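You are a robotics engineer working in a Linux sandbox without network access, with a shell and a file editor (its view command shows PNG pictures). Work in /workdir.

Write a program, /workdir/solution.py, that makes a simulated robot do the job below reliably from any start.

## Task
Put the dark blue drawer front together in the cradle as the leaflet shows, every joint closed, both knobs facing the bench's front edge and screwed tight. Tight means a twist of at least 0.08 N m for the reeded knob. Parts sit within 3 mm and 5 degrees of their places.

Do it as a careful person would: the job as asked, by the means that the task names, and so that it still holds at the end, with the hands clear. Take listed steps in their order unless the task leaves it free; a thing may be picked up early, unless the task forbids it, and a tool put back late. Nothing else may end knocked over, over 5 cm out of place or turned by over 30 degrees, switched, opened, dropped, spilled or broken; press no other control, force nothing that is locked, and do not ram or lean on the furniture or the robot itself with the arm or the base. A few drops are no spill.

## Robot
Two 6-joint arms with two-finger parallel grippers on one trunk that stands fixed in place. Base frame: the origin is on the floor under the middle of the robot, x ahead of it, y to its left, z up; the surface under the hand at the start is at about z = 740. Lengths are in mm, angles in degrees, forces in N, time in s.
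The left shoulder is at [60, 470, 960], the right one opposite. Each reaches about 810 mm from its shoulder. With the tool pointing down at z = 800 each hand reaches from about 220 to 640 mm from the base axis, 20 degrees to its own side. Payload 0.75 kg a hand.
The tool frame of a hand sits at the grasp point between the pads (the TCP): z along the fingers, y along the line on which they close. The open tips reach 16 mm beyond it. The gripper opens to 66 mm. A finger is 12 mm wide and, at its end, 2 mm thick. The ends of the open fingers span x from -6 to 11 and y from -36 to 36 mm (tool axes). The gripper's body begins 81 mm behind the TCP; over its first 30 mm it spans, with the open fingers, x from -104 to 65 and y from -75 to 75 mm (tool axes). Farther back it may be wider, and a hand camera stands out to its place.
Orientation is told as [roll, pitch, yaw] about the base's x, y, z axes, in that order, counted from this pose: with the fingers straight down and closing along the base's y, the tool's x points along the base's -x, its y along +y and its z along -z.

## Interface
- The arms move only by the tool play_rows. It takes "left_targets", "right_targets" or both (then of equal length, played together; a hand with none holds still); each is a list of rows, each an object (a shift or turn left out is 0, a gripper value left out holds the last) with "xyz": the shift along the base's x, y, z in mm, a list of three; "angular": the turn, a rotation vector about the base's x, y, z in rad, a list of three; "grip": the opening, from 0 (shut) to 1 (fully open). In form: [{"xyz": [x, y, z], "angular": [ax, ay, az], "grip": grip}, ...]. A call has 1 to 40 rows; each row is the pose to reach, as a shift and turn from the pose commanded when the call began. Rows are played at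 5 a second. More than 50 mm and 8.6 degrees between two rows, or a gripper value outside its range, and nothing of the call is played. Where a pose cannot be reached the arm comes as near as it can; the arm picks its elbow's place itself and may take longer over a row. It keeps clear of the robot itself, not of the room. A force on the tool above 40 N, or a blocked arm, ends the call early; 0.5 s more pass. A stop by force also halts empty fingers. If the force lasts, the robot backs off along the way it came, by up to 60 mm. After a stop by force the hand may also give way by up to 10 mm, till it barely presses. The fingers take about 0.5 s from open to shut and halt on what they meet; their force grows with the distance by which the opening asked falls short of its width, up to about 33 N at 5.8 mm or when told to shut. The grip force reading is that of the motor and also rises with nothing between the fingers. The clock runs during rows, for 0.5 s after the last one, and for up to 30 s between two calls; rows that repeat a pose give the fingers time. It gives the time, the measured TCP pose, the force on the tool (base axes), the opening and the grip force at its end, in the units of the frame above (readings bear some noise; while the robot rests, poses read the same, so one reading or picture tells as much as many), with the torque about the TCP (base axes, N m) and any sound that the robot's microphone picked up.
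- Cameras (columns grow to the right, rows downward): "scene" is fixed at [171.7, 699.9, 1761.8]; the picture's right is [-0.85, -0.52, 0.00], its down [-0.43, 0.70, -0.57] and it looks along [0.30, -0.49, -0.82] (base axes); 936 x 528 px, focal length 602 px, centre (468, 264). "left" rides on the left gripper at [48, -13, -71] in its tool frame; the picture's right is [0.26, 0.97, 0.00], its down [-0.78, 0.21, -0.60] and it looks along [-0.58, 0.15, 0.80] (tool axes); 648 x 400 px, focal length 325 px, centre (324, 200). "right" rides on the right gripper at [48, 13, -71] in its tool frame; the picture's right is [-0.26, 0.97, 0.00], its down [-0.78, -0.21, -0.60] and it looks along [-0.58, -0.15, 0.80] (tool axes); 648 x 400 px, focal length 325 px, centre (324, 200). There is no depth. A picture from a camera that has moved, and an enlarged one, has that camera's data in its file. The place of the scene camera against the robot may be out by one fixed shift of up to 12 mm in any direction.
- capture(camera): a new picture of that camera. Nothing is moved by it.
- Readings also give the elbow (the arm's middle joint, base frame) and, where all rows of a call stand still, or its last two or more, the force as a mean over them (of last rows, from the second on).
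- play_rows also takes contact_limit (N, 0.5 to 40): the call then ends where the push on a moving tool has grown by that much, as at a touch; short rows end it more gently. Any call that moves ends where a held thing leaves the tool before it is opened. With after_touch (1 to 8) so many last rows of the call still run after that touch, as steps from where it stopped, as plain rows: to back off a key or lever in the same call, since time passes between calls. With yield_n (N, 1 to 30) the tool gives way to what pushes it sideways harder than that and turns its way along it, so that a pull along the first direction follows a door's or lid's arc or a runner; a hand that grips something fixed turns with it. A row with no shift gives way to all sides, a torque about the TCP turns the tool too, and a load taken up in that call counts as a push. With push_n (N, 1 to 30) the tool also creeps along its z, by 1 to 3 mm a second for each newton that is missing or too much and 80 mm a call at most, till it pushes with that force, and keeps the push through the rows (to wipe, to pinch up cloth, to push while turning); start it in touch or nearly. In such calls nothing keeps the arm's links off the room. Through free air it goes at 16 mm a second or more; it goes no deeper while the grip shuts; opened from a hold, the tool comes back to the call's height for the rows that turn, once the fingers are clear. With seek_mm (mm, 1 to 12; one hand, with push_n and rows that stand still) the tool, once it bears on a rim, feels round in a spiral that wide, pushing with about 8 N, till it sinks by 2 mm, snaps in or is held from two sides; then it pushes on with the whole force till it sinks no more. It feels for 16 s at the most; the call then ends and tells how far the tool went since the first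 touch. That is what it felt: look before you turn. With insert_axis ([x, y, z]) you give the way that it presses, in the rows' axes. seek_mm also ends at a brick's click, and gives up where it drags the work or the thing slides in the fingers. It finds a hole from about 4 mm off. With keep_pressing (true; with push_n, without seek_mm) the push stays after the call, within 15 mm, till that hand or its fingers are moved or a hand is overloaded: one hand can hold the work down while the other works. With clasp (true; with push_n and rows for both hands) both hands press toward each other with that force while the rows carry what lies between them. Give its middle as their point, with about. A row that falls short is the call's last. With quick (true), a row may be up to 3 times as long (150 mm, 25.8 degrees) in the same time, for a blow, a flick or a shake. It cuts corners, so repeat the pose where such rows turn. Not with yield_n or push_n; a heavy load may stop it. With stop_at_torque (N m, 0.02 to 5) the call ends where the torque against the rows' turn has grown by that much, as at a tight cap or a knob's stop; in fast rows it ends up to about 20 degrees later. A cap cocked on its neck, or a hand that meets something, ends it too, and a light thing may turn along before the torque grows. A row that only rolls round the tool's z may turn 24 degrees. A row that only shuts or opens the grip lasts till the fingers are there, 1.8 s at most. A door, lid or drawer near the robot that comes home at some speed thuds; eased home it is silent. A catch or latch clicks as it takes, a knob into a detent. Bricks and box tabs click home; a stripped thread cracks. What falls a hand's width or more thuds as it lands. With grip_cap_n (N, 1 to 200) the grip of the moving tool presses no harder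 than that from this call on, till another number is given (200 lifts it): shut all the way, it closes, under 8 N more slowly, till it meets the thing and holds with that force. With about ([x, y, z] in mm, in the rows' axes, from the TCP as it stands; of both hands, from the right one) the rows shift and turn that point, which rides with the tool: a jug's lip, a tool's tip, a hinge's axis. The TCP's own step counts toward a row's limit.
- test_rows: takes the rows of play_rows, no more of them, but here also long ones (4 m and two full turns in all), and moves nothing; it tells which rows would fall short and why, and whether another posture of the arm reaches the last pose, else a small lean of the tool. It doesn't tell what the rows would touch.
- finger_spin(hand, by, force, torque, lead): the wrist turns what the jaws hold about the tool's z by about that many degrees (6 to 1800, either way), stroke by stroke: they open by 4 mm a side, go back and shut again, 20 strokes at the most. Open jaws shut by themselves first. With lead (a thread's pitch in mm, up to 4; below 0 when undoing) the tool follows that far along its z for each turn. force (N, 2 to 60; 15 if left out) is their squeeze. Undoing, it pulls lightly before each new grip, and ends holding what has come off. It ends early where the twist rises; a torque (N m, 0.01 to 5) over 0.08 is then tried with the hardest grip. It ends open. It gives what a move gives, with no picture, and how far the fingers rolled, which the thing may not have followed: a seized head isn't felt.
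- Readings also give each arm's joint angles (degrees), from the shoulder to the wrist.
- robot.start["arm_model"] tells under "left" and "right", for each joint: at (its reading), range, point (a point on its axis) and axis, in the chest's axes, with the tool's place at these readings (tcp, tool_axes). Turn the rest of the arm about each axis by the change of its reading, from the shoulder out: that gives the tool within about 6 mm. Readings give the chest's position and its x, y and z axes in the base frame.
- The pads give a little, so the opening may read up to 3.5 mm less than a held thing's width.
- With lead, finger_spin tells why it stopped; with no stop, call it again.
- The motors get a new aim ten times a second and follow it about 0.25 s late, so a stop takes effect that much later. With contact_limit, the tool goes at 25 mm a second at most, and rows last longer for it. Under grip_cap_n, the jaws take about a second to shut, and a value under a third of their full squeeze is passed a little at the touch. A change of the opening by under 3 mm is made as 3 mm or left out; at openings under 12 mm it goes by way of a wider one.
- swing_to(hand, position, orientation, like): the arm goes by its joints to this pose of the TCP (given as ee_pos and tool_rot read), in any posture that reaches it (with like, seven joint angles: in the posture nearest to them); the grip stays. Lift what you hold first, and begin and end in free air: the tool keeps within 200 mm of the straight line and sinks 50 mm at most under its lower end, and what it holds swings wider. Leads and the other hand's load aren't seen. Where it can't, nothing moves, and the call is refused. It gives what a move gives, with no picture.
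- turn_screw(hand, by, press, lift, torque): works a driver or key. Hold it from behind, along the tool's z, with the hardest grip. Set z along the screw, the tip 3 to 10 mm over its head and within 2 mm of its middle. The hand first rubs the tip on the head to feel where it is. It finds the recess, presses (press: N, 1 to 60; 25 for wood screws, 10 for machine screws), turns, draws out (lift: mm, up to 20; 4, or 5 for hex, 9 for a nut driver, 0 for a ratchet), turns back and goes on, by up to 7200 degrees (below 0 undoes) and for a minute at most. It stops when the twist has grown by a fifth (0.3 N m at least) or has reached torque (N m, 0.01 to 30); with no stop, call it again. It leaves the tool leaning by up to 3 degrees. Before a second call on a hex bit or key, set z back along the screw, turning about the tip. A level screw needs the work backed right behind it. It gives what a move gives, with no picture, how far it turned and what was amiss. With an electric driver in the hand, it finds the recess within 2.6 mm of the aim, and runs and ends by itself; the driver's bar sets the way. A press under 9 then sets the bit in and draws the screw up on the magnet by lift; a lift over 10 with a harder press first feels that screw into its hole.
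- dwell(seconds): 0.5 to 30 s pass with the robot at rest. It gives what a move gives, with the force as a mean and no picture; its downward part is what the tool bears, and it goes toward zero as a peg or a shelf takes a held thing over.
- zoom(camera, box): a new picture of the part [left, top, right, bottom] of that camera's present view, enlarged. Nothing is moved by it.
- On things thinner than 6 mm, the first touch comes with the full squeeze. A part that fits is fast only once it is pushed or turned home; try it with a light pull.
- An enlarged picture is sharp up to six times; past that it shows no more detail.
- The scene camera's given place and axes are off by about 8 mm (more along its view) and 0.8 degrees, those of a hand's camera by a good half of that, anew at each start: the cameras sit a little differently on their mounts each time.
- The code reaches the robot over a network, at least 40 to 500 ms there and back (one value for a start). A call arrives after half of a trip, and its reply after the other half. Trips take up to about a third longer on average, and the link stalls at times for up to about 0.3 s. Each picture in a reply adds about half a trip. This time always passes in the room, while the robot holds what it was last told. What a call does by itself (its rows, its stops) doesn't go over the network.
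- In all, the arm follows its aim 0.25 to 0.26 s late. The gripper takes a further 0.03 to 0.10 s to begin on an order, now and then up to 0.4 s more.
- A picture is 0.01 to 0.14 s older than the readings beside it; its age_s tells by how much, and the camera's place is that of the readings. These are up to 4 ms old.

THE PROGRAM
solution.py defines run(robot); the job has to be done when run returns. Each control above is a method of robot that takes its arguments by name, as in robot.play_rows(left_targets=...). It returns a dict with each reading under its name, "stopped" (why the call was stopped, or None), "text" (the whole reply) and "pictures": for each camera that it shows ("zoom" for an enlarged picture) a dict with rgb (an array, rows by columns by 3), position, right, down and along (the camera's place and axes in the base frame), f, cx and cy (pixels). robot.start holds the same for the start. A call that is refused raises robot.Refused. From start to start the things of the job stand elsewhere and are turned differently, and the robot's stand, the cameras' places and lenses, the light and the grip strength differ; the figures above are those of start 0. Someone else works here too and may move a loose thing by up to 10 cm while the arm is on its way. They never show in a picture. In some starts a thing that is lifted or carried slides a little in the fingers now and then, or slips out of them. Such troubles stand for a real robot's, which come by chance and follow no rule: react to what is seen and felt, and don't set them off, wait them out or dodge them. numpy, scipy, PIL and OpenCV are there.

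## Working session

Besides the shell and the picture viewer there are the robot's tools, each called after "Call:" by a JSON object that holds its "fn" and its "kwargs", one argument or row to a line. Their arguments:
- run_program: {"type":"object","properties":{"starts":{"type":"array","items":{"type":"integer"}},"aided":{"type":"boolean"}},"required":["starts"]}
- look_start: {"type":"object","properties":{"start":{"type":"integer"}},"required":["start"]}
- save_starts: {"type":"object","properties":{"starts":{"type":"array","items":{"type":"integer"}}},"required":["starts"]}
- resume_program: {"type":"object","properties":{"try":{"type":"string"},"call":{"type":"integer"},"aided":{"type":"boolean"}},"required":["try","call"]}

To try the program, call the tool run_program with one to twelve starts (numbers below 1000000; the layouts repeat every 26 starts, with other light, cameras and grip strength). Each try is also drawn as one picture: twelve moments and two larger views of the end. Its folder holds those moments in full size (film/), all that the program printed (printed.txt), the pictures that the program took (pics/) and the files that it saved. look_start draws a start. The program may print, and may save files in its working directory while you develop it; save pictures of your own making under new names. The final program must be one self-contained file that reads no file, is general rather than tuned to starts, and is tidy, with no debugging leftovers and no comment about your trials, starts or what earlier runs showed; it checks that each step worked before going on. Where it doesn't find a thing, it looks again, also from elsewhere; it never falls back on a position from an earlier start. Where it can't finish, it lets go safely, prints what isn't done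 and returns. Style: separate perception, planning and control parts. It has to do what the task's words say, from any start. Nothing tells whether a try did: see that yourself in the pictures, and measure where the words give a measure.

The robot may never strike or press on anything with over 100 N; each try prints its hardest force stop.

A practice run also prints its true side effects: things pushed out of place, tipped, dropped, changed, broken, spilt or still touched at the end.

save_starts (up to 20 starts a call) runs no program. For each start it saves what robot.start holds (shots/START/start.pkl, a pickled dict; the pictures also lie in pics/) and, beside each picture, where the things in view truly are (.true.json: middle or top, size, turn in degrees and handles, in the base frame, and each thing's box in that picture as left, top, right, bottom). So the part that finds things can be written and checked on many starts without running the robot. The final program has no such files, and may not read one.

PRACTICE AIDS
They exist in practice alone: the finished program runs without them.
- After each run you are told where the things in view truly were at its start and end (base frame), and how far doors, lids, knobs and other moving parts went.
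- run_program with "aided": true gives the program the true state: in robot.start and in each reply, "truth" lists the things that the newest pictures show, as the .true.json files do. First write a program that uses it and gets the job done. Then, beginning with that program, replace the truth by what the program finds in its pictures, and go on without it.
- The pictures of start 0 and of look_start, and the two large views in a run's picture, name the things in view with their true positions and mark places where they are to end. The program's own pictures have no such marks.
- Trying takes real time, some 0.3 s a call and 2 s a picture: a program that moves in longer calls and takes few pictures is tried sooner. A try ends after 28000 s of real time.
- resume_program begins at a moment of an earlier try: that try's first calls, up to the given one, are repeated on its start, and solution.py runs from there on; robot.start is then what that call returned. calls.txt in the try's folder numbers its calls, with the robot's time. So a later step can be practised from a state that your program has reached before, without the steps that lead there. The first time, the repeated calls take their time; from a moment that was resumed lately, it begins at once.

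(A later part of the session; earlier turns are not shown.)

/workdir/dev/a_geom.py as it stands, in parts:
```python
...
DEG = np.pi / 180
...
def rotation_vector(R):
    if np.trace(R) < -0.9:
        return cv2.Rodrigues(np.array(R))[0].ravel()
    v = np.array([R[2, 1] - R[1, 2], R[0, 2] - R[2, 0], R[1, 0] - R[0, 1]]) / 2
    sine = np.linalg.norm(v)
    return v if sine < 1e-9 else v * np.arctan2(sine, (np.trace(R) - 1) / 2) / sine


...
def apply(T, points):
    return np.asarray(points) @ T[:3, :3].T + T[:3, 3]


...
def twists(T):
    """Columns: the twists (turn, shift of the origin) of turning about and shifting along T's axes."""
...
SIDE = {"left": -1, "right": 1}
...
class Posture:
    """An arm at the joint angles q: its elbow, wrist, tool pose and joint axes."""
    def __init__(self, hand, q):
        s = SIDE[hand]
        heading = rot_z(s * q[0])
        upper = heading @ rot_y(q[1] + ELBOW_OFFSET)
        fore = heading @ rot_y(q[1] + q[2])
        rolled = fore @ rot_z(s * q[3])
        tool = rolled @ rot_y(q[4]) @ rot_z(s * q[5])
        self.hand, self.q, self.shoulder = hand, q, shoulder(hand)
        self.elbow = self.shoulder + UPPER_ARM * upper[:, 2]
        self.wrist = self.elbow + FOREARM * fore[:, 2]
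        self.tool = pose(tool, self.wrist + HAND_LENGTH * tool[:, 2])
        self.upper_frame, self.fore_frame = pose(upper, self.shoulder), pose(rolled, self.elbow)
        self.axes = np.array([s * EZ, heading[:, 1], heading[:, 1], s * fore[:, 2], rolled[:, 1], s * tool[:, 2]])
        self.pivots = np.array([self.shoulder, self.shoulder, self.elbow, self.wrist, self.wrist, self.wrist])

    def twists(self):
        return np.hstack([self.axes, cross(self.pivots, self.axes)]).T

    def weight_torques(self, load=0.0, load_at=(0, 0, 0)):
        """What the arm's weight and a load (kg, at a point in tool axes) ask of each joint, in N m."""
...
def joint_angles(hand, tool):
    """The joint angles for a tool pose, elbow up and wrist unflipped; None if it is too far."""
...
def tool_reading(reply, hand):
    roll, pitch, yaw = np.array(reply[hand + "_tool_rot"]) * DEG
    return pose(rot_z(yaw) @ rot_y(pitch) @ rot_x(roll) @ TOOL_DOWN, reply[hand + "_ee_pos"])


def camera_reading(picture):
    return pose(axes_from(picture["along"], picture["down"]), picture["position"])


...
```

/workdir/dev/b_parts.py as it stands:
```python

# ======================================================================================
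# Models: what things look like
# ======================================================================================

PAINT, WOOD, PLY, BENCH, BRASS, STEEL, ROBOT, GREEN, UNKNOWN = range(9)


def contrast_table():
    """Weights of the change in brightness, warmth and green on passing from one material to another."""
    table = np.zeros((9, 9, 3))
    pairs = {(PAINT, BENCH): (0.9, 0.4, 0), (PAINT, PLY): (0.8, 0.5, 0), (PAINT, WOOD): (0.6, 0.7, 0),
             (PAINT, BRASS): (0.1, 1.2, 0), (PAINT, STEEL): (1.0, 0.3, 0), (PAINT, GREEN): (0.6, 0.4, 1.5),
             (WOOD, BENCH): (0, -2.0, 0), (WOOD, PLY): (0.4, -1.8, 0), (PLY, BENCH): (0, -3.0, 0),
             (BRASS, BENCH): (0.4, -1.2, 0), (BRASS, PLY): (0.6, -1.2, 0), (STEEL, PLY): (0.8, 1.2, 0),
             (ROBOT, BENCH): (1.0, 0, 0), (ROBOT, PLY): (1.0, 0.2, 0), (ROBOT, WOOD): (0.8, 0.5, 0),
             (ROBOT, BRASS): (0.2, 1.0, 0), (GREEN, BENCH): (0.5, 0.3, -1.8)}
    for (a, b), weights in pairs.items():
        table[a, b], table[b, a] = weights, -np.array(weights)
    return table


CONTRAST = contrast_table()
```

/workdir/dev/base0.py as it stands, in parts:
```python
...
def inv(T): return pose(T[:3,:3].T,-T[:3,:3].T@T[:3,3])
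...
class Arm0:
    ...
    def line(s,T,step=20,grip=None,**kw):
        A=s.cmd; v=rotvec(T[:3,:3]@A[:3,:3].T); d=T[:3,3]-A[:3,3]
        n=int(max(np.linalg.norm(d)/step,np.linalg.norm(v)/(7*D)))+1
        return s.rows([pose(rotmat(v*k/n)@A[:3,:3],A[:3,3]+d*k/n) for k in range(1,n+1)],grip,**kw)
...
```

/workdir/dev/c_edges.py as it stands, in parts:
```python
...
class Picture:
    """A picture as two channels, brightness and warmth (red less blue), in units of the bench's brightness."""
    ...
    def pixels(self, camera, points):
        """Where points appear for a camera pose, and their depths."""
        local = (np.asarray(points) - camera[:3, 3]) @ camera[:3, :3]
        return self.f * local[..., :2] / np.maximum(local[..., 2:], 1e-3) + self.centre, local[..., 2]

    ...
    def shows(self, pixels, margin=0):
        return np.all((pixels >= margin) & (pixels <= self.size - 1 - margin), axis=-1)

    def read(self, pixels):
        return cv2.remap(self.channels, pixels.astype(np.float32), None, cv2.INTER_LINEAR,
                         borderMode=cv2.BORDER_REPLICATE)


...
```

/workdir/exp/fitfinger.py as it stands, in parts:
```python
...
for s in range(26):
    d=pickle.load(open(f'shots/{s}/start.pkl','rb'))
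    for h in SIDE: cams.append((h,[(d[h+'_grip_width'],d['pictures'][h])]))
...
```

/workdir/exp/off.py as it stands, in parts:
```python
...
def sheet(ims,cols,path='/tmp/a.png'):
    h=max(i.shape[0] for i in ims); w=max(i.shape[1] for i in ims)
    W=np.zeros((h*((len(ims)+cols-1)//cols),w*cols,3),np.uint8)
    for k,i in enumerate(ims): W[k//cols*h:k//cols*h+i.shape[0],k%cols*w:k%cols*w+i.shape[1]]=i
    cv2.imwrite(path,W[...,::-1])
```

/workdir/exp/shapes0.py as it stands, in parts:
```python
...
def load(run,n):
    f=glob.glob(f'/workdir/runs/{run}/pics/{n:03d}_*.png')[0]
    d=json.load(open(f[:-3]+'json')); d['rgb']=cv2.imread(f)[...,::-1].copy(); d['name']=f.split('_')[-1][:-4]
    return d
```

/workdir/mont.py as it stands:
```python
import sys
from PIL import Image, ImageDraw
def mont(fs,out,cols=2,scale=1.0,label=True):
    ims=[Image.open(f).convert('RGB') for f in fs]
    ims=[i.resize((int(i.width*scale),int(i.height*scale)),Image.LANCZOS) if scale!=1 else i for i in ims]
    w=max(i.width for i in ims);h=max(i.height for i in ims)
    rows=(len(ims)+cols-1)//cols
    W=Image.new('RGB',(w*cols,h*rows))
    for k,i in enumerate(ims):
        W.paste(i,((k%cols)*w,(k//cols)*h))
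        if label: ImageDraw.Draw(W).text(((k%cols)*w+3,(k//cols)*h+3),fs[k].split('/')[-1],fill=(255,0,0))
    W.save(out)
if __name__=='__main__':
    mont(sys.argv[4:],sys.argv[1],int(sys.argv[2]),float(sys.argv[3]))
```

```bash
cd /workdir; cat exp/e2.py | head -70; cat > exp/kp2.py <<'E'
exec(open('/workdir/exp/off.py').read())
for s in (3,22):
    D=pickle.load(open(f'runs/006_start{s}/log.pkl','rb')); L=D['log']
    for h in SIDE:
        print(s,h)
        for k,e in enumerate(L[:15]):
            r=e['r']; T=tool_reading(r,h); C=e['cmd'][h]; q=np.delete(r[h+'_joint angles'],2)*DEG; qc=joint_angles(h,C)
            w=lambda T: T[:3,3]-199.7*T[:3,2]
            print('%2d'%k,(q/DEG).round().astype(int),'dq',((q-qc)/DEG).round(1),'rot base',(rotation_vector(T[:3,:3]@C[:3,:3].T)/DEG).round(1),'tool',(rotation_vector(C[:3,:3].T@T[:3,:3])/DEG).round(1),'dp',(T[:3,3]-C[:3,3]).round(1),'dw',(w(T)-w(C)).round(1))
E
python exp/kp2.py
```

```text
import os
def feasible(h,T):
    q=ik(h,T); return q is not None and np.all(q>QLO+0.05) and np.all(q<QHI-0.05) and q[4]>0.35
def play2(robot,A,paths,grip=None):
    n=max(len(p) for p in paths.values()); kw={}
    for h,P in paths.items():
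        P=P+[P[-1]]*(n-len(P)); a=A[h]
        kw[h+'_targets']=[dict(xyz=(T[:3,3]-a.cmd[:3,3]).tolist(),angular=rotvec(T[:3,:3]@a.cmd[:3,:3].T).tolist(),**({} if grip is None else {'grip':grip})) for T in P]
        a.cmd=P[-1]
    r=robot.play_rows(**kw)
    if r['stopped']: print('STOP',r['stopped'])
    return r
def jpath(h,T0,T1):
    q0,q1=ik(h,T0),ik(h,T1); n=1
    while True:
        P=[fk(h,q0+(q1-q0)*k/n) for k in range(n+1)]
        if all(np.linalg.norm(a[:3,3]-b[:3,3])<45 and np.linalg.norm(rotvec(a[:3,:3]@b[:3,:3].T))<8.2*D for a,b in zip(P,P[1:])): return P[1:]
        n+=1
def lowest(T):
    return (np.array([[0,36,16],[0,-36,16],[-104,0,-81],[65,0,-81],[0,75,-81],[0,-75,-81],[-104,0,-130],[0,0,-240]])@T[:3,:3].T+T[:3,3])
def sample(h,cur,rng,cy):
    s=SIDE[h]; q0=ik(h,cur)
    for _ in range(20000):
        eye=np.array([rng.uniform(280,520),cy-s*rng.uniform(130,330),rng.uniform(900,1120)])
        tg=np.array([rng.uniform(380,470),cy-s*rng.uniform(60,220),750])
        a=rng.uniform(0,2*np.pi); T=look_pose(h,eye,tg,[np.cos(a),np.sin(a),0.01])
        if not feasible(h,T): continue
        P=jpath(h,cur,T)
        if not 4<=len(P)<=11: continue
        pts=np.vstack([lowest(X) for X in P])
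        if pts[:,2].min()<830 or (-s*(pts[:,1]-cy)).min()<45 or pts[:,0].max()>560 or pts[:,0].min()<200: continue
        return P
def run(robot):
    t=time.time(); rng=np.random.default_rng(int(os.getcwd().split('start')[-1]))
    cy=np.mean([x['centre'][1] for x in robot.start['truth'] if x['name']=='frame rail'])
    A={h:Arm0(robot,h) for h in SIDE}; log=[]
    def rec(r,pics=True):
        e=dict(r={k:v for k,v in r.items() if k not in('pictures','truth')},cmd={h:A[h].cmd for h in A},pics={})
        if pics:
            for h in SIDE: e['pics'][h]=robot.capture(camera=h)['pictures'][h]
        log.append(e); pickle.dump(dict(log=log,start=robot.start),open('log.pkl','wb'))
    r=play2(robot,A,{h:jpath(h,A[h].cmd,pose(DOWN,[380,cy-SIDE[h]*230,1000])) for h in SIDE}); rec(r)
    for k in range(14):
        r=play2(robot,A,{h:sample(h,A[h].cmd,rng,cy) for h in SIDE},grip=[1,1,1,0.7,0.4,0,1][k%7]); rec(r)
    print('views',r['time'],time.time()-t)
    for d in [0.3]*5+[-0.3]*8+[1.5,0.1,0.1,0.1,0.1,-1.5,-0.1,-0.1,0,0]:
        r=play2(robot,A,{h:[fk(h,ik(h,A[h].cmd)+d*D*np.array([1,-1,1,2,2,2]))] for h in SIDE}); rec(r,False)
    print('steps',r['time'],time.time()-t)
3 left
 0 [30  2 99  0 79 30] dq [ 0.3 -0.9  0.  -0.1  0.3  0.2] rot base [-0.2 -0.6 -0.1] tool [ 0.2 -0.6  0.1] dp [-2.3 -0.7  5.8] dw [-4.4  0.   5.8]
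 1 [38  8 93 10 88 -2] dq [-0.4 -0.5  0.7  0.3 -0.3  0.1] rot base [-0.2  0.1  0.7] tool [ 0.3 -0.2 -0.6] dp [-0.9  2.6  0. ] dw [-0.8  4.  -0. ]
 2 [ 24  12 100  40  66  34] dq [ 0.3 -0.7 -0.1 -0.8 -0.1  0.6] rot base [ 0.4 -0.9 -0.1] tool [-0.1 -0.8  0.5] dp [-0.4  0.2  4.8] dw [-2.6 -1.1  6.2]
 3 [ 12  24 101  46  75 -18] dq [ 0.3 -0.8  0.   0.2 -0.4  1.1] rot base [ 0.1 -0.2  1. ] tool [ 0.  -0.8 -0.5] dp [ 1.3 -2.3  5.3] dw [-1.4 -1.5  5.9]
 4 [  2  26 105  61  77  22] dq [ 0.3 -1.2  0.3 -0.5 -1.1  0.6] rot base [ 1.1 -0.8  0.5] tool [ 0.  -1.4  0.2] dp [ 0.7 -0.2  3.2] dw [-2.  -1.8  7. ]
 5 [ 20  20 111  74  42  79] dq [ 0.   1.2 -0.4 -2.6 -0.3  2.4] rot base [ 1.8  1.9 -0.1] tool [-0.5 -2.4 -1. ] dp [ -1.6   2.4 -12.3] dw [ 2.7 -1.4 -6.2]
 6 [ 17   4 112  55  66  52] dq [ 0.6  0.9 -0.4 -0.8 -1.   1.8] rot base [1.2 1.1 1.1] tool [-0.4 -1.  -1.6] dp [ 3.  -2.2 -6.4] dw [ 2.5 -4.6 -3.4]
 7 [  4  -1 136  94  46  48] dq [ 1.6  0.5 -0.6 -1.4 -1.9  2.4] rot base [ 1.2  1.7 -0.1] tool [-0.6 -1.9 -0.7] dp [-0.6 -5.8 -6.1] dw [ 2.4 -7.5  0.1]
 8 [ -6  -8 135  71  64  45] dq [ 0.4 -0.3  1.  -0.8 -1.   2. ] rot base [0.7 2.2 0.9] tool [-0.5 -1.2 -2.1] dp [-4.4  0.1 -7. ] dw [-3.4 -2.  -3. ]
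 9 [ 22  19 101  23  48 123] dq [ 0.4 -0.2 -0.2 -1.8  1.4  1.8] rot base [ 1.4  1.1 -0. ] tool [-0.4 -1.7 -0.2] dp [-4.1  2.  -0.4] dw [-0.6 -2.4  1.8]
10 [ 17  20 112  54  35 130] dq [ 0.5  0.4 -1.2 -4.8  1.1  4.4] rot base [ 1.7  1.5 -0.9] tool [ 0.6 -2.4  0.3] dp [-2.3 -0.6 -2.8] dw [ 3.7 -4.6  2. ]
11 [ 16   8  99  24  51 169] dq [ 0.2  2.4 -0.8 -1.7  1.6  1.4] rot base [ 1.8  3.2 -0.1] tool [ 1.  -3.5 -0.7] dp [ -1.1   0.9 -18.1] dw [  8.6  -4.2 -11.9]
12 [ 13 -26 146  81  20 102] dq [ 0.8  0.1 -1.6 -9.9 -0.9 10.3] rot base [ 1.2  1.9 -0. ] tool [ 0.5 -2.2 -0.1] dp [ 0.5 -1.5  0.6] dw [ 3.9 -3.6  7.4]
13 [ 17   0 122  62  47  58] dq [ 0.4 -1.2  0.8 -1.5 -1.2  2.6] rot base [1.  0.4 1.4] tool [ 0.4 -1.4 -1. ] dp [-3.2  2.4  0.7] dw [-5.7 -0.7  3.6]
14 [ 34  -2 113   7  40 124] dq [ 0.7  1.3 -0.1 -2.6  1.3  2.7] rot base [2.3 1.8 0.7] tool [-1.4 -2.7 -0.3] dp [ -2.6   1.7 -12.2] dw [ 1.9 -6.2 -6.8]
3 right
 0 [43 17 79  0 84 43] dq [ 0.1  0.9 -0.5  0.2  0.6  0. ] rot base [-0.5  0.8  0.1] tool [ 0.5  0.8 -0.1] dp [-0.9  1.8 -4.6] dw [ 1.9  3.5 -4.6]
 1 [ 42  29  62   3  99 -26] dq [-0.4 -0.3 -0.3  1.2  1.2  0.1] rot base [ 0.5  1.1 -0.6] tool [-1.3 -0.1  0.4] dp [-2.8 -1.8  4.8] dw [ 1.2 -3.8  4.4]
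 2 [ 25  30  74  39 100  28] dq [-0.1 -0.7  0.2  0.1 -0.3  0. ] rot base [ 0.2 -0.6 -0.4] tool [-0.4 -0.7 -0.1] dp [ 0.9 -0.7  3.7] dw [-1.2 -2.   4.7]
 3 [ 45  18  74   5  95 -15] dq [-0.8  2.2 -1.3  1.5  2.  -0.2] rot base [-0.9  3.1 -0.5] tool [-2.3  2.3  0.6] dp [ 0.9 -0.2 -9. ] dw [ 11.7   2.7 -10.4]
 4 [48 49 55 -6 99 28] dq [-0.5 -1.8  2.4  0.8 -1.  -0.5] rot base [ 0.9  0.5 -0.2] tool [-1.   0.1 -0.1] dp [-1.8 -4.2  5.1] dw [-0.  -7.3  5.9]
 5 [ 23  33  75  34 100 -33] dq [-0.1  1.6 -0.7  0.6  0.9  1.2] rot base [-0.6  2.2 -0.6] tool [-1.5  0.9  1.6] dp [-0.7  1.2 -6.1] dw [  4.2   1.4 -10. ]
 6 [ 34  40  47  30 106  15] dq [-0.6 -0.8  0.6  1.  -0.1  0.3] rot base [ 0.9  0.4 -0.8] tool [-1.2 -0.3  0.4] dp [ 0.1 -1.7  4.9] dw [ 0.6 -5.6  3.5]
 7 [33 40 69 49 85 28] dq [-0.3  0.1  0.6  0.  -0.   0.2] rot base [-0.5  0.7 -0.6] tool [-0.1  0.2  1. ] dp [ 0.4 -3.  -3.6] dw [ 0.8 -3.1 -4. ]
 8 [40 18 80 35 67 86] dq [ 0.2  1.4 -1.  -1.4  0.3  1.4] rot base [-1.6  0.6 -0.7] tool [ 0.8 -1.2  1.1] dp [ 3.9  0.5 -9.4] dw [ 4.1  4.7 -6.2]
 9 [21 27 82 46 89 30] dq [-0.3 -1.5  0.5  0.3 -0.5  0.7] rot base [ 0.3 -0.7 -1.2] tool [-1.  -1.   0.3] dp [ 1.1 -1.1  8.8] dw [-3.1 -3.8  9.5]
10 [ 23   3 120  81  52  45] dq [ 0.2  0.2 -0.5 -1.7 -0.9  2. ] rot base [-1.4  0.7 -0.6] tool [ 0.3 -1.5  0.7] dp [ 1.9 -0.4 -3.2] dw [1.1 1.9 1.4]
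11 [ 35  24  76  33  64 116] dq [ 0.3 -0.8  0.2 -1.7  0.3  1.8] rot base [-1.3 -0.1 -0.8] tool [-0.6 -1.3  0.6] dp [-1.5 -3.4  2.3] dw [-3.3  0.2  5. ]
12 [ 29  19 120  98  20  96] dq [ 0.4  0.4 -1.1 -9.3 -1.6  9.2] rot base [-2.2  2.   0.3] tool [-1.2 -2.7  0.1] dp [-2.2 -0.3 -6.3] dw [2.8 4.3 1.5]
13 [ 38  29  83   3  46 161] dq [ 0.3 -0.5 -0.4 -2.2  2.3  2.1] rot base [-1.8  0.5 -0.7] tool [-0.8 -1.8  0.3] dp [-2.6 -4.3  4.1] dw [-1.7  2.   6.2]
14 [32 43 56 31 90 91] dq [ 0.4 -1.6  1.7 -1.1 -0.8  1.1] rot base [-1.2 -0.7 -0.8] tool [-0.5 -1.2  0.9] dp [-3.  -2.   3.8] dw [-6.1  0.2  6.2]
22 left
 0 [28  1 99  0 79 28] dq [-0.2 -0.7 -0.1  0.   0.4 -0.2] rot base [-0.3 -0.5  0.1] tool [ 0.3 -0.5 -0.1] dp [-0.5  1.7  5.4] dw [-2.2  2.7  5.4]
 1 [  3  22 102  42  94 -34] dq [-0.1 -1.   0.4  0.3 -0.3  0.5] rot base [ 0.1 -0.5  0.7] tool [-0.2 -0.9 -0.1] dp [-0.2 -0.4  4.5] dw [-2.9  0.8  5.6]
 2 [  6   6 133  45  56 -77] dq [-0.7  1.  -0.3  0.3  1.5  0. ] rot base [-0.7  1.8  0.3] tool [ 1.5  0.1 -1.2] dp [-1.8  0.6 -1.5] dw [ 2.5  2.9 -3.7]
 3 [ 26  -3 123  50  58  26] dq [-0.2  0.5  0.6 -1.2 -0.4  0.9] rot base [1.6 0.9 0.6] tool [-1.4 -0.5 -1.3] dp [-1.1  4.4 -8.4] dw [-0.1  0.6 -5.1]
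 4 [ 24  16 127  84  46  15] dq [ 0.3 -1.6 -0.  -1.9 -0.8  2.2] rot base [ 0.8 -0.4 -0. ] tool [-0.2 -0.8  0.4] dp [-0.4  0.7  6.8] dw [-1.3 -1.   9. ]
 5 [ 16   8 136  86  45 -16] dq [ 0.6  0.4 -0.  -0.5 -0.8  1.6] rot base [0.8 1.3 0.4] tool [-1.1 -0.2 -1.1] dp [-2.2 -0.6 -4.7] dw [-0.8 -2.6 -1.7]
 6 [ 16  16 108  20  71 -30] dq [-0.2 -0.9  1.1  1.1 -0.3  0.1] rot base [-0.8  0.2  0.9] tool [ 0.8 -0.6 -0.7] dp [-4.2 -0.5  2.1] dw [-4.3  3.   1.2]
 7 [ 48   7 104 -32  84 -50] dq [-0.7  1.3 -0.2  1.4  0.4 -1.1] rot base [0.5 2.4 0.5] tool [ 2.3 -0.2  0.9] dp [-1.7  1.5 -8.4] dw [ 6.1 -0.4 -7.1]
 8 [ 27  31  68  -4 100 -81] dq [-0.1 -0.3  0.2  0.5  0.6  0. ] rot base [-0.2  0.7  0.2] tool [ 0.7 -0.4 -0. ] dp [-3.5 -0.1  1.6] dw [-1.   0.6  1.1]
 9 [ 49  20 108 -47  70 -46] dq [-0.6  1.  -0.5  1.7  0.2 -1.8] rot base [0.6 2.3 0.5] tool [ 2.1 -0.6  1.1] dp [-1.7  3.1 -7.7] dw [ 5.2  0.8 -5.2]
10 [ 33  16 110  -9  64 -39] dq [-0.3  1.1 -0.3  0.7  0.6 -1.4] rot base [ 0.3  1.8 -0.4] tool [1.6 0.7 0.7] dp [-2.3  1.4 -6. ] dw [ 3.6  0.4 -6.4]
11 [ 30  16  82   9  99 -18] dq [ 0.   0.5  0.3  0.3  0.3 -0.1] rot base [ 0.3  1.1 -0.1] tool [ 0.6  0.9 -0. ] dp [-1.7 -0.4 -4.8] dw [ 1.8 -1.4 -6. ]
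12 [ 40 -12 113 -21  78 -52] dq [-1.   1.3 -1.2  1.8  1.1 -1.4] rot base [-0.2  2.2  0.5] tool [ 2.2 -0.4  0. ] dp [ 0.7 -0.9 -2.4] dw [ 8.1 -0.7 -0.2]
13 [  29   11   94  -20   79 -102] dq [-0.4  0.1 -0.6  0.8  1.4 -1. ] rot base [-0.1  1.3  0.1] tool [ 0.8 -1.   0.3] dp [-1.8  1.6  2.1] dw [2.5 1.9 2.8]
14 [ 53 -10 124 -35  73 -50] dq [-1.1  0.6 -1.1  1.7  0.8 -2.4] rot base [0.2 2.1 0.3] tool [ 1.9 -0.8  0.6] dp [ 0.7  1.3 -0.7] dw [7.2 0.3 2.2]
22 right
 0 [44 19 78  0 85 44] dq [ 0.4  1.5 -0.9  0.1  0.8  0.4] rot base [-0.9  1.  -0.1] tool [0.9 1.  0.1] dp [-0.5  3.9 -7.3] dw [ 3.   7.  -7.4]
 1 [ 47  44  53  -8  98 -25] dq [-0.6 -0.4 -0.1  1.5  0.9 -0.1] rot base [ 0.8  1.3 -1. ] tool [-1.7 -0.3  0.5] dp [-1.4 -2.2  4.4] dw [ 4.  -5.2  4.9]
 2 [ 35  51  37  22 123 -12] dq [-0.5  0.4 -1.   1.   0.9  0.6] rot base [ 0.4  0.5 -0.7] tool [-0.8 -0.2  0.3] dp [ 1.4 -0.9  3.4] dw [ 2.9 -3.3  2.4]
 3 [ 47  43  54  -6  92 -57] dq [-0.6  3.4 -2.8  1.2  3.1 -0.5] rot base [-1.9  3.5 -0.6] tool [-3.9  1.  -0. ] dp [ -0.9  -2.4 -17.1] dw [ 11.3   4.2 -18. ]
 4 [ 63  11  92 -30  80 -59] dq [-1.   2.6 -3.   2.3  2.6 -2.1] rot base [-1.6  3.  -0.9] tool [-3.4 -0.6 -0.6] dp [ 2.1  2.7 -5.9] dw [11.8  8.9 -2.3]
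 5 [ 47   8 117 -16  33 -57] dq [-0.5  1.5 -1.8  3.9  3.1 -4.7] rot base [-1.9  2.9  0.7] tool [-3.4  0.1 -0.8] dp [-1.5 -0.7 -6.3] dw [ 8.   4.4 -1.1]
 6 [  43   11  113  -42   27 -101] dq [ 0.4 -0.5 -1.3  5.1  3.4 -4.7] rot base [-1.2  1.8 -0.8] tool [-1.7 -1.6  0.1] dp [-3.9 -1.1  3.9] dw [0.3 4.  8.4]
 7 [ 38  21  91  -3  54 -98] dq [-0.   0.3 -1.9  0.6  3.6 -1.3] rot base [-1.1  1.7  0.7] tool [-1.9 -0.7 -0.7] dp [-2.3 -0.3  5.5] dw [3.8 2.9 7.3]
 8 [ 57  21 104 -43  51 -40] dq [-0.6 -0.3 -1.6  3.6  1.7 -3.8] rot base [-0.3  1.9 -0.5] tool [-1.9 -0.8  0. ] dp [ 0.2 -0.3  5.3] dw [5.9 1.4 8.9]
 9 [  33   18  100   13   31 -143] dq [ 0.3  1.8 -1.2 -2.8  4.1  2.7] rot base [-3.   3.9  0.2] tool [-3.9 -3.1  0.2] dp [ -6.8  -3.  -17.5] dw [ 4.7  5.4 -7.8]
10 [ 45  18  87 -19  73 -69] dq [-0.7  1.8 -1.4  1.7  2.  -2. ] rot base [-1.1  3.   0.1] tool [-3.  -0.6 -0.9] dp [-1.1 -1.5 -9.1] dw [ 8.9  2.  -6.9]
11 [  48   46   46  -28   97 -116] dq [-0.3  1.6 -3.6  0.5  3.6 -1.2] rot base [-0.9  1.7 -1.1] tool [-1.6 -1.5  0. ] dp [-0.7 -1.8  3.3] dw [5.9 1.9 3.5]
12 [  49   31   83  -19   50 -135] dq [ 0.1  2.8 -2.4  0.1  3.9 -0.1] rot base [-3.4  2.4 -1.1] tool [-2.9 -3.2 -0.2] dp [ -0.8  -3.8 -15.5] dw [  6.5   8.6 -11.3]
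13 [ 62  33  72 -36  75 -90] dq [-0.5  0.5 -2.2  1.9  2.6 -2.5] rot base [-1.1  2.1 -0.4] tool [-1.6 -1.6 -0.7] dp [-0.4 -2.3  3.3] dw [5.8 1.5 6.4]
14 [  44   20   79  -16   60 -132] dq [ 0.4  2.9 -3.3 -0.4  4.4  0.2] rot base [-3.   2.5 -0.8] tool [-3.1 -2.5 -0.4] dp [  0.3   1.3 -11.3] dw [ 7.7 11.9 -6.3]
```

```bash
cd /workdir; cat > exp/kp3.py <<'E'
exec(open('/workdir/exp/off.py').read())
for s in (3,7,18,22):
    D=pickle.load(open(f'runs/006_start{s}/log.pkl','rb')); L=D['log']
    for h in SIDE:
        qp=joint_angles(h,tool_reading(D['start'],h)); A=[];y=[];W=[];info=[]
        for k,e in enumerate(L):
            r=e['r']; T=tool_reading(r,h); C=e['cmd'][h]; q=joint_angles(h,T); qc=joint_angles(h,C); P=Posture(h,(q+qc)/2)
            Ji=np.linalg.inv(P.twists()); tw=twists(P.tool); tw[3:,3:]=np.eye(3); mv=q-qp; qp=q
            a=np.c_[Ji@tw*([DEG*3]*3+[15]*3),np.diag(P.weight_torques())[:,1:5]*np.array([.5,.5,2,2])*DEG,-np.diag(np.sign(mv))*DEG,-np.diag(np.sign(mv)*np.abs(P.weight_torques()))[:,1:3]*DEG*0.2]
            w=np.where(np.abs(mv)>0.35*DEG,1,0.02)/(0.15*DEG)
            A.append(a*w[:,None]); y.append((q-qc)*w); W.append(w); info.append(mv)
        A=np.vstack(A); y=np.concatenate(y); x=np.linalg.solve(A.T@A+np.eye(A.shape[1]),A.T@y); res=((y-A@x)/np.concatenate(W)/DEG).reshape(-1,6); ok=np.array(W)>100
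        print(s,h[0],'off',x[:6]*([3]*3+[15]*3),'sag',x[6:10]*[.5,.5,2,2],'fr',x[10:16],x[16:]*.2,'res',np.array([np.std(res[ok[:,j],j]) for j in range(6)]),D['start'][h+'_tool_rot'])
        if s==22 and h=='right':
            for a,b in zip(res,info): print((b/DEG).round(1),a)
E
python exp/kp3.py
```

```text
3 l off [ 0.69 -0.87  0.03 -0.52 -0.32  7.34] sag [0.27 0.1  0.77 0.28] fr [0.17 0.67 1.4  0.15 0.32 0.17] [ 0.06 -0.28] res [0.25 0.16 0.22 0.3  0.19 0.4 ] [0.4, 0.5, -0.1]
3 r off [-1.1  -0.79  0.11  0.27 -0.86 10.45] sag [0.19 0.1  0.89 0.09] fr [0.15 0.63 0.28 0.19 0.29 0.22] [0.09 0.06] res [0.13 0.26 0.34 0.14 0.21 0.16] [-0.7, 0.6, 0.1]
7 l off [ 0.87 -0.75  0.02 -1.34  0.29  8.77] sag [0.24 0.06 0.78 0.58] fr [0.11 0.75 0.11 0.18 0.26 0.16] [0.07 0.08] res [0.16 0.16 0.28 0.17 0.2  0.21] [0.5, 0.4, -0.1]
7 r off [-0.82 -0.86  0.22  0.12 -0.85  7.56] sag [0.19 0.07 0.95 0.14] fr [ 0.22  1.13 -0.87  0.17  0.25  0.21] [0.01 0.48] res [0.15 0.16 0.22 0.22 0.2  0.3 ] [-0.5, 0.5, 0.0]
18 l off [ 0.49 -0.85  0.16 -2.28  0.26  7.21] sag [0.31 0.03 0.42 1.08] fr [0.2  0.52 0.1  0.12 0.32 0.17] [0.13 0.08] res [0.15 0.2  0.33 0.23 0.16 0.26] [0.3, 0.4, 0.0]
18 r off [-1.26 -0.85 -0.04 -0.56  0.13 12.13] sag [0.24 0.04 0.74 0.21] fr [ 0.2  -0.13  1.77  0.18  0.29  0.26] [ 0.21 -0.36] res [0.08 0.14 0.28 0.19 0.21 0.23] [-0.7, 0.5, 0.1]
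22 l off [ 0.28 -1.01 -0.03  0.16  0.44  6.45] sag [0.23 0.09 0.62 0.23] fr [0.2  0.04 0.5  0.26 0.22 0.24] [ 0.2  -0.02] res [0.14 0.18 0.2  0.15 0.14 0.13] [0.1, 0.6, 0.0]
22 r off [-1.08 -0.75 -0.03  0.31  0.23 10.41] sag [0.22 0.05 1.86 1.3 ] fr [0.21 0.39 0.87 0.17 0.18 0.25] [ 0.13 -0.12] res [0.12 0.2  0.25 0.19 0.22 0.23] [-0.6, 0.4, 0.1]
[-9.6 -7.4 10.3  0.1 -2.3 -9.4] [ 0.3   0.05 -0.25 -0.11  0.3   0.39]
[  2.3  25.3 -24.8  -7.6  12.9 -69.1] [ 0.01 -0.37  0.58  0.11 -0.3   0.32]
[-11.7   7.3 -15.4  29.8  24.6  12.8] [-0.22  0.17 -0.35 -0.07  0.12 -0.06]
[ 12.5  -8.5  16.3 -28.8 -30.6 -44.7] [ 0.08 -0.04  0.15 -0.13  0.15 -0.01]
[ 15.8 -31.8  38.4 -23.3 -12.5  -2.5] [-0.22  0.29 -0.36  0.26 -0.01 -0.37]
[-15.7  -3.   25.1  14.3 -46.1   1.8] [-0.07  0.35  0.01  0.16 -0.06 -0.15]
[ -4.3   2.9  -4.  -26.2  -6.3 -43.7] [ 0.04  0.17 -0.06 -0.1  -0.18  0.13]
[ -5.3  10.5 -22.4  38.8  27.3   3.4] [ 0.05  0.17 -0.37 -0.13  0.18  0.03]
[ 19.5  -0.1  13.4 -39.7  -3.4  57.7] [ 0.07 -1.76  0.1  -0.05 -0.09  0.11]
[ -24.4   -2.4   -4.4   56.   -19.8 -103.2] [-0.01 -0.23  0.29 -0.2  -0.16  0.22]
[ 12.2  -0.1 -13.  -32.   41.7  74.1] [ 0.01 -0.79  0.4  -0.07 -0.72 -0.08]
[  3.3  27.5 -40.7  -9.1  24.1 -46.6] [-0.03 -0.13  0.16 -0.07  0.02  0.13]
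[  0.7 -14.7  36.7   8.7 -46.5 -19.3] [ 0.09  0.06 -0.01 -0.14  0.15  0.22]
[ 12.9   1.7 -11.4 -17.1  25.   45. ] [-0.11 -0.1   0.06  0.05 -0.22 -0.33]
[-18.4 -13.2   7.2  20.6 -15.1 -42.2] [ 0.07 -0.27  0.19 -0.55  0.08  0.44]
[-0.1 -0.2  0.2  1.   0.1 -0.4] [-0.33 -0.18  0.04 -0.08 -0.04 -0.58]
[ 0.1 -0.1  0.1  1.   0.8  0.3] [-0.09 -0.01 -0.16  0.31  0.16 -0.42]
[ 0.4 -0.4  0.6  0.1  0.2  1.1] [-0.01 -0.09  0.15 -0.2  -0.2   0.11]
[ 0.3 -0.1 -0.   0.9  0.9  0.5] [-0.02  0.1  -1.02  0.08  0.14 -0.01]
[ 0.2 -0.4  0.5  0.7  0.6  0.6] [-0.07  0.02  0.02  0.19  0.15 -0.04]
[ 0.  -0.2  0.2 -0.3 -0.1 -0.4] [ 0.23 -0.49  0.51  0.15  0.33 -0.29]
[-0.2  0.1 -0.1 -0.6 -0.7 -0.4] [-0.14  1.66 -0.21  0.12  0.22 -0.11]
[-0.2 -0.1  0.  -1.  -1.  -0.4] [-0.02 -1.13  1.   -0.28 -0.15  0.11]
[-0.3  0.1 -0.8 -0.3 -0.1 -0.9] [-0.05  1.03 -0.38  0.06  0.3  -0.16]
[-0.3 -0.1  0.  -0.6 -0.9 -0.7] [-0.09 -1.75  0.82  0.03  0.04 -0.2 ]
[-0.3  0.  -0.4 -0.7 -0.8 -0.5] [-0.08  0.39 -0.16 -0.06 -0.13 -0.08]
[-0.2 -0.  -0.2 -0.5 -0.6 -0.5] [-0.02 -2.33 -0.03  0.05 -0.11  0.  ]
[-0.2  0.4 -0.5 -1.  -0.2 -0.6] [ 0.08  0.22 -0.27 -0.34  0.31  0.05]
[ 1.  -0.   0.8  2.7  2.2  2.3] [ 0.03 -0.69 -0.14 -0.24 -0.11 -0.18]
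[ 0.1 -0.1  0.4  0.3  0.1  0.6] [ 0.06 -0.65  0.17 -0.11 -0.22  0.25]
[ 0.1 -0.   0.2  0.6  0.3  0. ] [ 0.06 -0.58  0.23  0.28 -0.11  0.04]
[-0.   0.   0.   0.1  0.1 -0. ] [-0.47  1.93  0.18  0.18 -0.17 -0.7 ]
[ 0.4 -0.   0.  -0.1  0.8  0.7] [ 0.21 -0.4   0.13 -0.49  0.4   0.34]
[-1.3 -0.  -0.3 -2.4 -3.  -3.1] [-0.02 -1.92  0.42  0.08  0.01 -0.2 ]
[-0.2  0.  -0.4 -0.3 -0.2 -0.2] [-0.1   0.42  0.12 -0.01  0.04 -0.16]
[-0.1 -0.  -0.1 -0.2 -0.4 -0.1] [-0.09 -2.13  0.08 -0.04 -0.21 -0.09]
[-0.   0.  -0.2 -0.1  0.  -0. ] [-0.11  0.33 -0.07 -0.1   0.18 -0.11]
[ 0.   0.  -0.1 -0.   0.1  0.1] [ 0.33  0.37 -0.15 -0.15  0.25  0.52]
```

```bash
cd /workdir; cat exp/e3.py | tail -25; ls runs/007_start3/pics | grep png | tr '\n' ' '; python mont.py /tmp/a.png 3 1.0 $(ls runs/007_start3/pics/*_left.png | tail -n +2)
```

```text
def run(robot):
    A={h:Arm0(robot,h) for h in SIDE}; log=[]
    def rec(r):
        e=dict(r={k:v for k,v in r.items() if k not in('pictures','truth')},cmd={h:A[h].cmd for h in A},pics={})
        e['pics']['left']=robot.capture(camera='left')['pictures']['left']
        e['zoom']=zoom_at(robot,'left',e['pics']['left'],read_pose(r,'right')[:3,3]-40*read_pose(r,'right')[:3,2],2.5)
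        log.append(e); pickle.dump(dict(log=log,start=robot.start),open('log.pkl','wb'))
    TL=look_pose('left',np.array([380,200,1130.]),[380,0,900],[1,0,0.])
    print(ik('left',TL)/D)
    h0=np.array([380,-30,900.])
    first=True
    for R,g in POS:
        T=pose(R,h0)
        P={'right':jpath('right',A['right'].cmd,T)}
        if first: P['left']=jpath('left',A['left'].cmd,TL); first=False
        r=play2(robot,A,P); 
        r=robot.play_rows(right_targets=[{'grip':g}]*2); rec(r)
    for dy in (40,80,120,160):
        print(dy,robot.test_rows(left_targets=[{'xyz':[0,-dy,-150]}])['text'])
B=rx(40*D)@DOWN
POS=[(B@rz(a*D),g) for a,g in ((0,1),(-90,1),(-180,1),(-180,0.0),(-180,0.3))]
000_left.png 000_right.png 000_scene.png 004_left.png 005_zoom.png 009_left.png 010_zoom.png 013_left.png 014_zoom.png 018_left.png 019_zoom.png 022_left.png 023_zoom.png 
```

View /tmp/a.png

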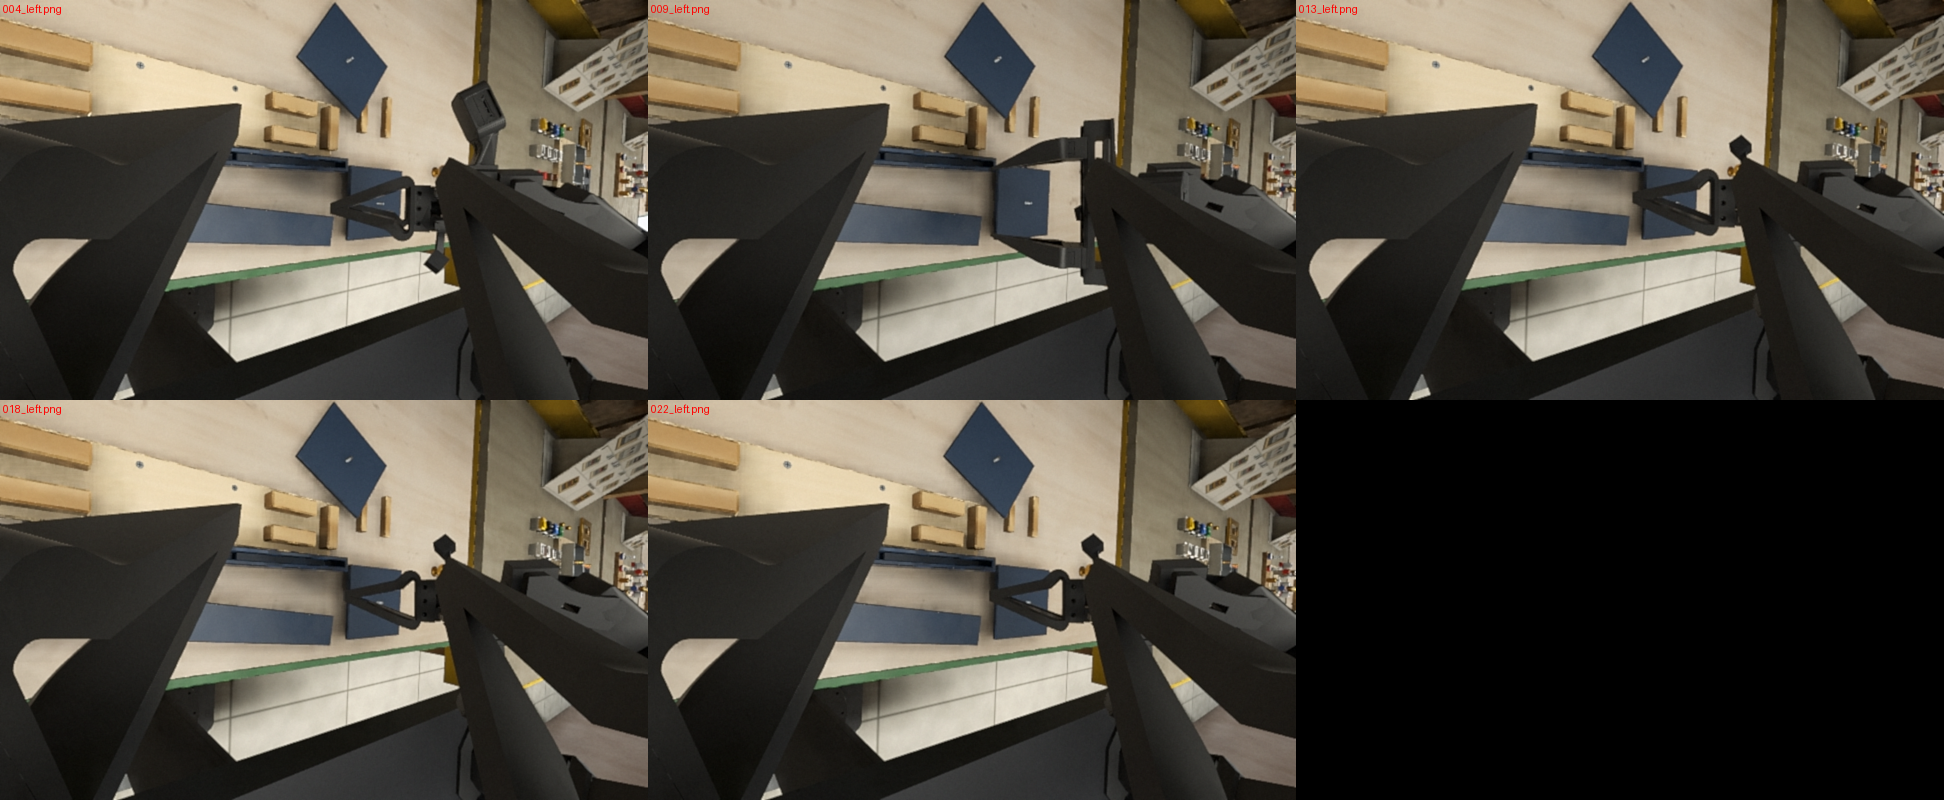

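```bash
cd /workdir; cat > exp/hull.py <<'E'
exec(open('/workdir/exp/off.py').read())
views=[]
for s in range(26):
    d=pickle.load(open(f'shots/{s}/start.pkl','rb')); p=d['pictures']['scene']; pic=Picture(p); rgb=p['rgb'].astype(float)
    ch=pic.channels; dark=((ch[...,0]<0.5)&(np.abs(ch[...,1])<0.05)&(np.abs(ch[...,2])<0.03)).astype(np.uint8); dark=cv2.dilate(dark,np.ones((3,3)))
    for h in SIDE: views.append((pic,camera_reading(p),dark,Posture(h,joint_angles(h,tool_reading(d,h))),h))
ims=[]
for name,rng in (('tool',((-130,100),(-100,100),(-300,30))),('fore_frame',((-100,100),(-100,100),(-80,360))),('upper_frame',((-120,100),(-100,100),(-120,380)))):
    ax=[np.arange(a,b,4.) for a,b in rng]; G=np.stack(np.meshgrid(*ax,indexing='ij'),-1); yes=np.zeros(G.shape[:3]); n=yes+1e-9
    for pic,C,dark,P,h in views:
        u,z=pic.pixels(C,apply(getattr(P,name),G)); ok=pic.shows(u); ui=np.clip(u.round().astype(int),0,pic.size-1)
        yes=yes+ok*dark[ui[...,1],ui[...,0]]; n=n+ok
    f=np.where(n>8,yes/n,0)
    for a,keep in ((1,0),(0,1)):
        m=np.clip((f.max(a)-0.6)/0.4,0,1); im=cv2.cvtColor(cv2.resize((255-255*m).astype(np.uint8),None,fx=8,fy=8,interpolation=cv2.INTER_NEAREST),cv2.COLOR_GRAY2RGB)
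        for v in range(-300,400,50):
            x=int((v-rng[2][0])*2+4); cv2.line(im,(x,0),(x,999),(255,0,0),1); cv2.putText(im,str(v),(x+2,12),0,0.4,(255,0,0))
            y=int((v-rng[keep][0])*2+4); cv2.line(im,(0,y),(1999,y),(0,120,255),1); cv2.putText(im,'xy'[keep]+str(v),(2,y-2),0,0.4,(0,120,255))
        ims.append(im)
sheet(ims,2)
E
python exp/hull.py
```

```text
(no output)
```

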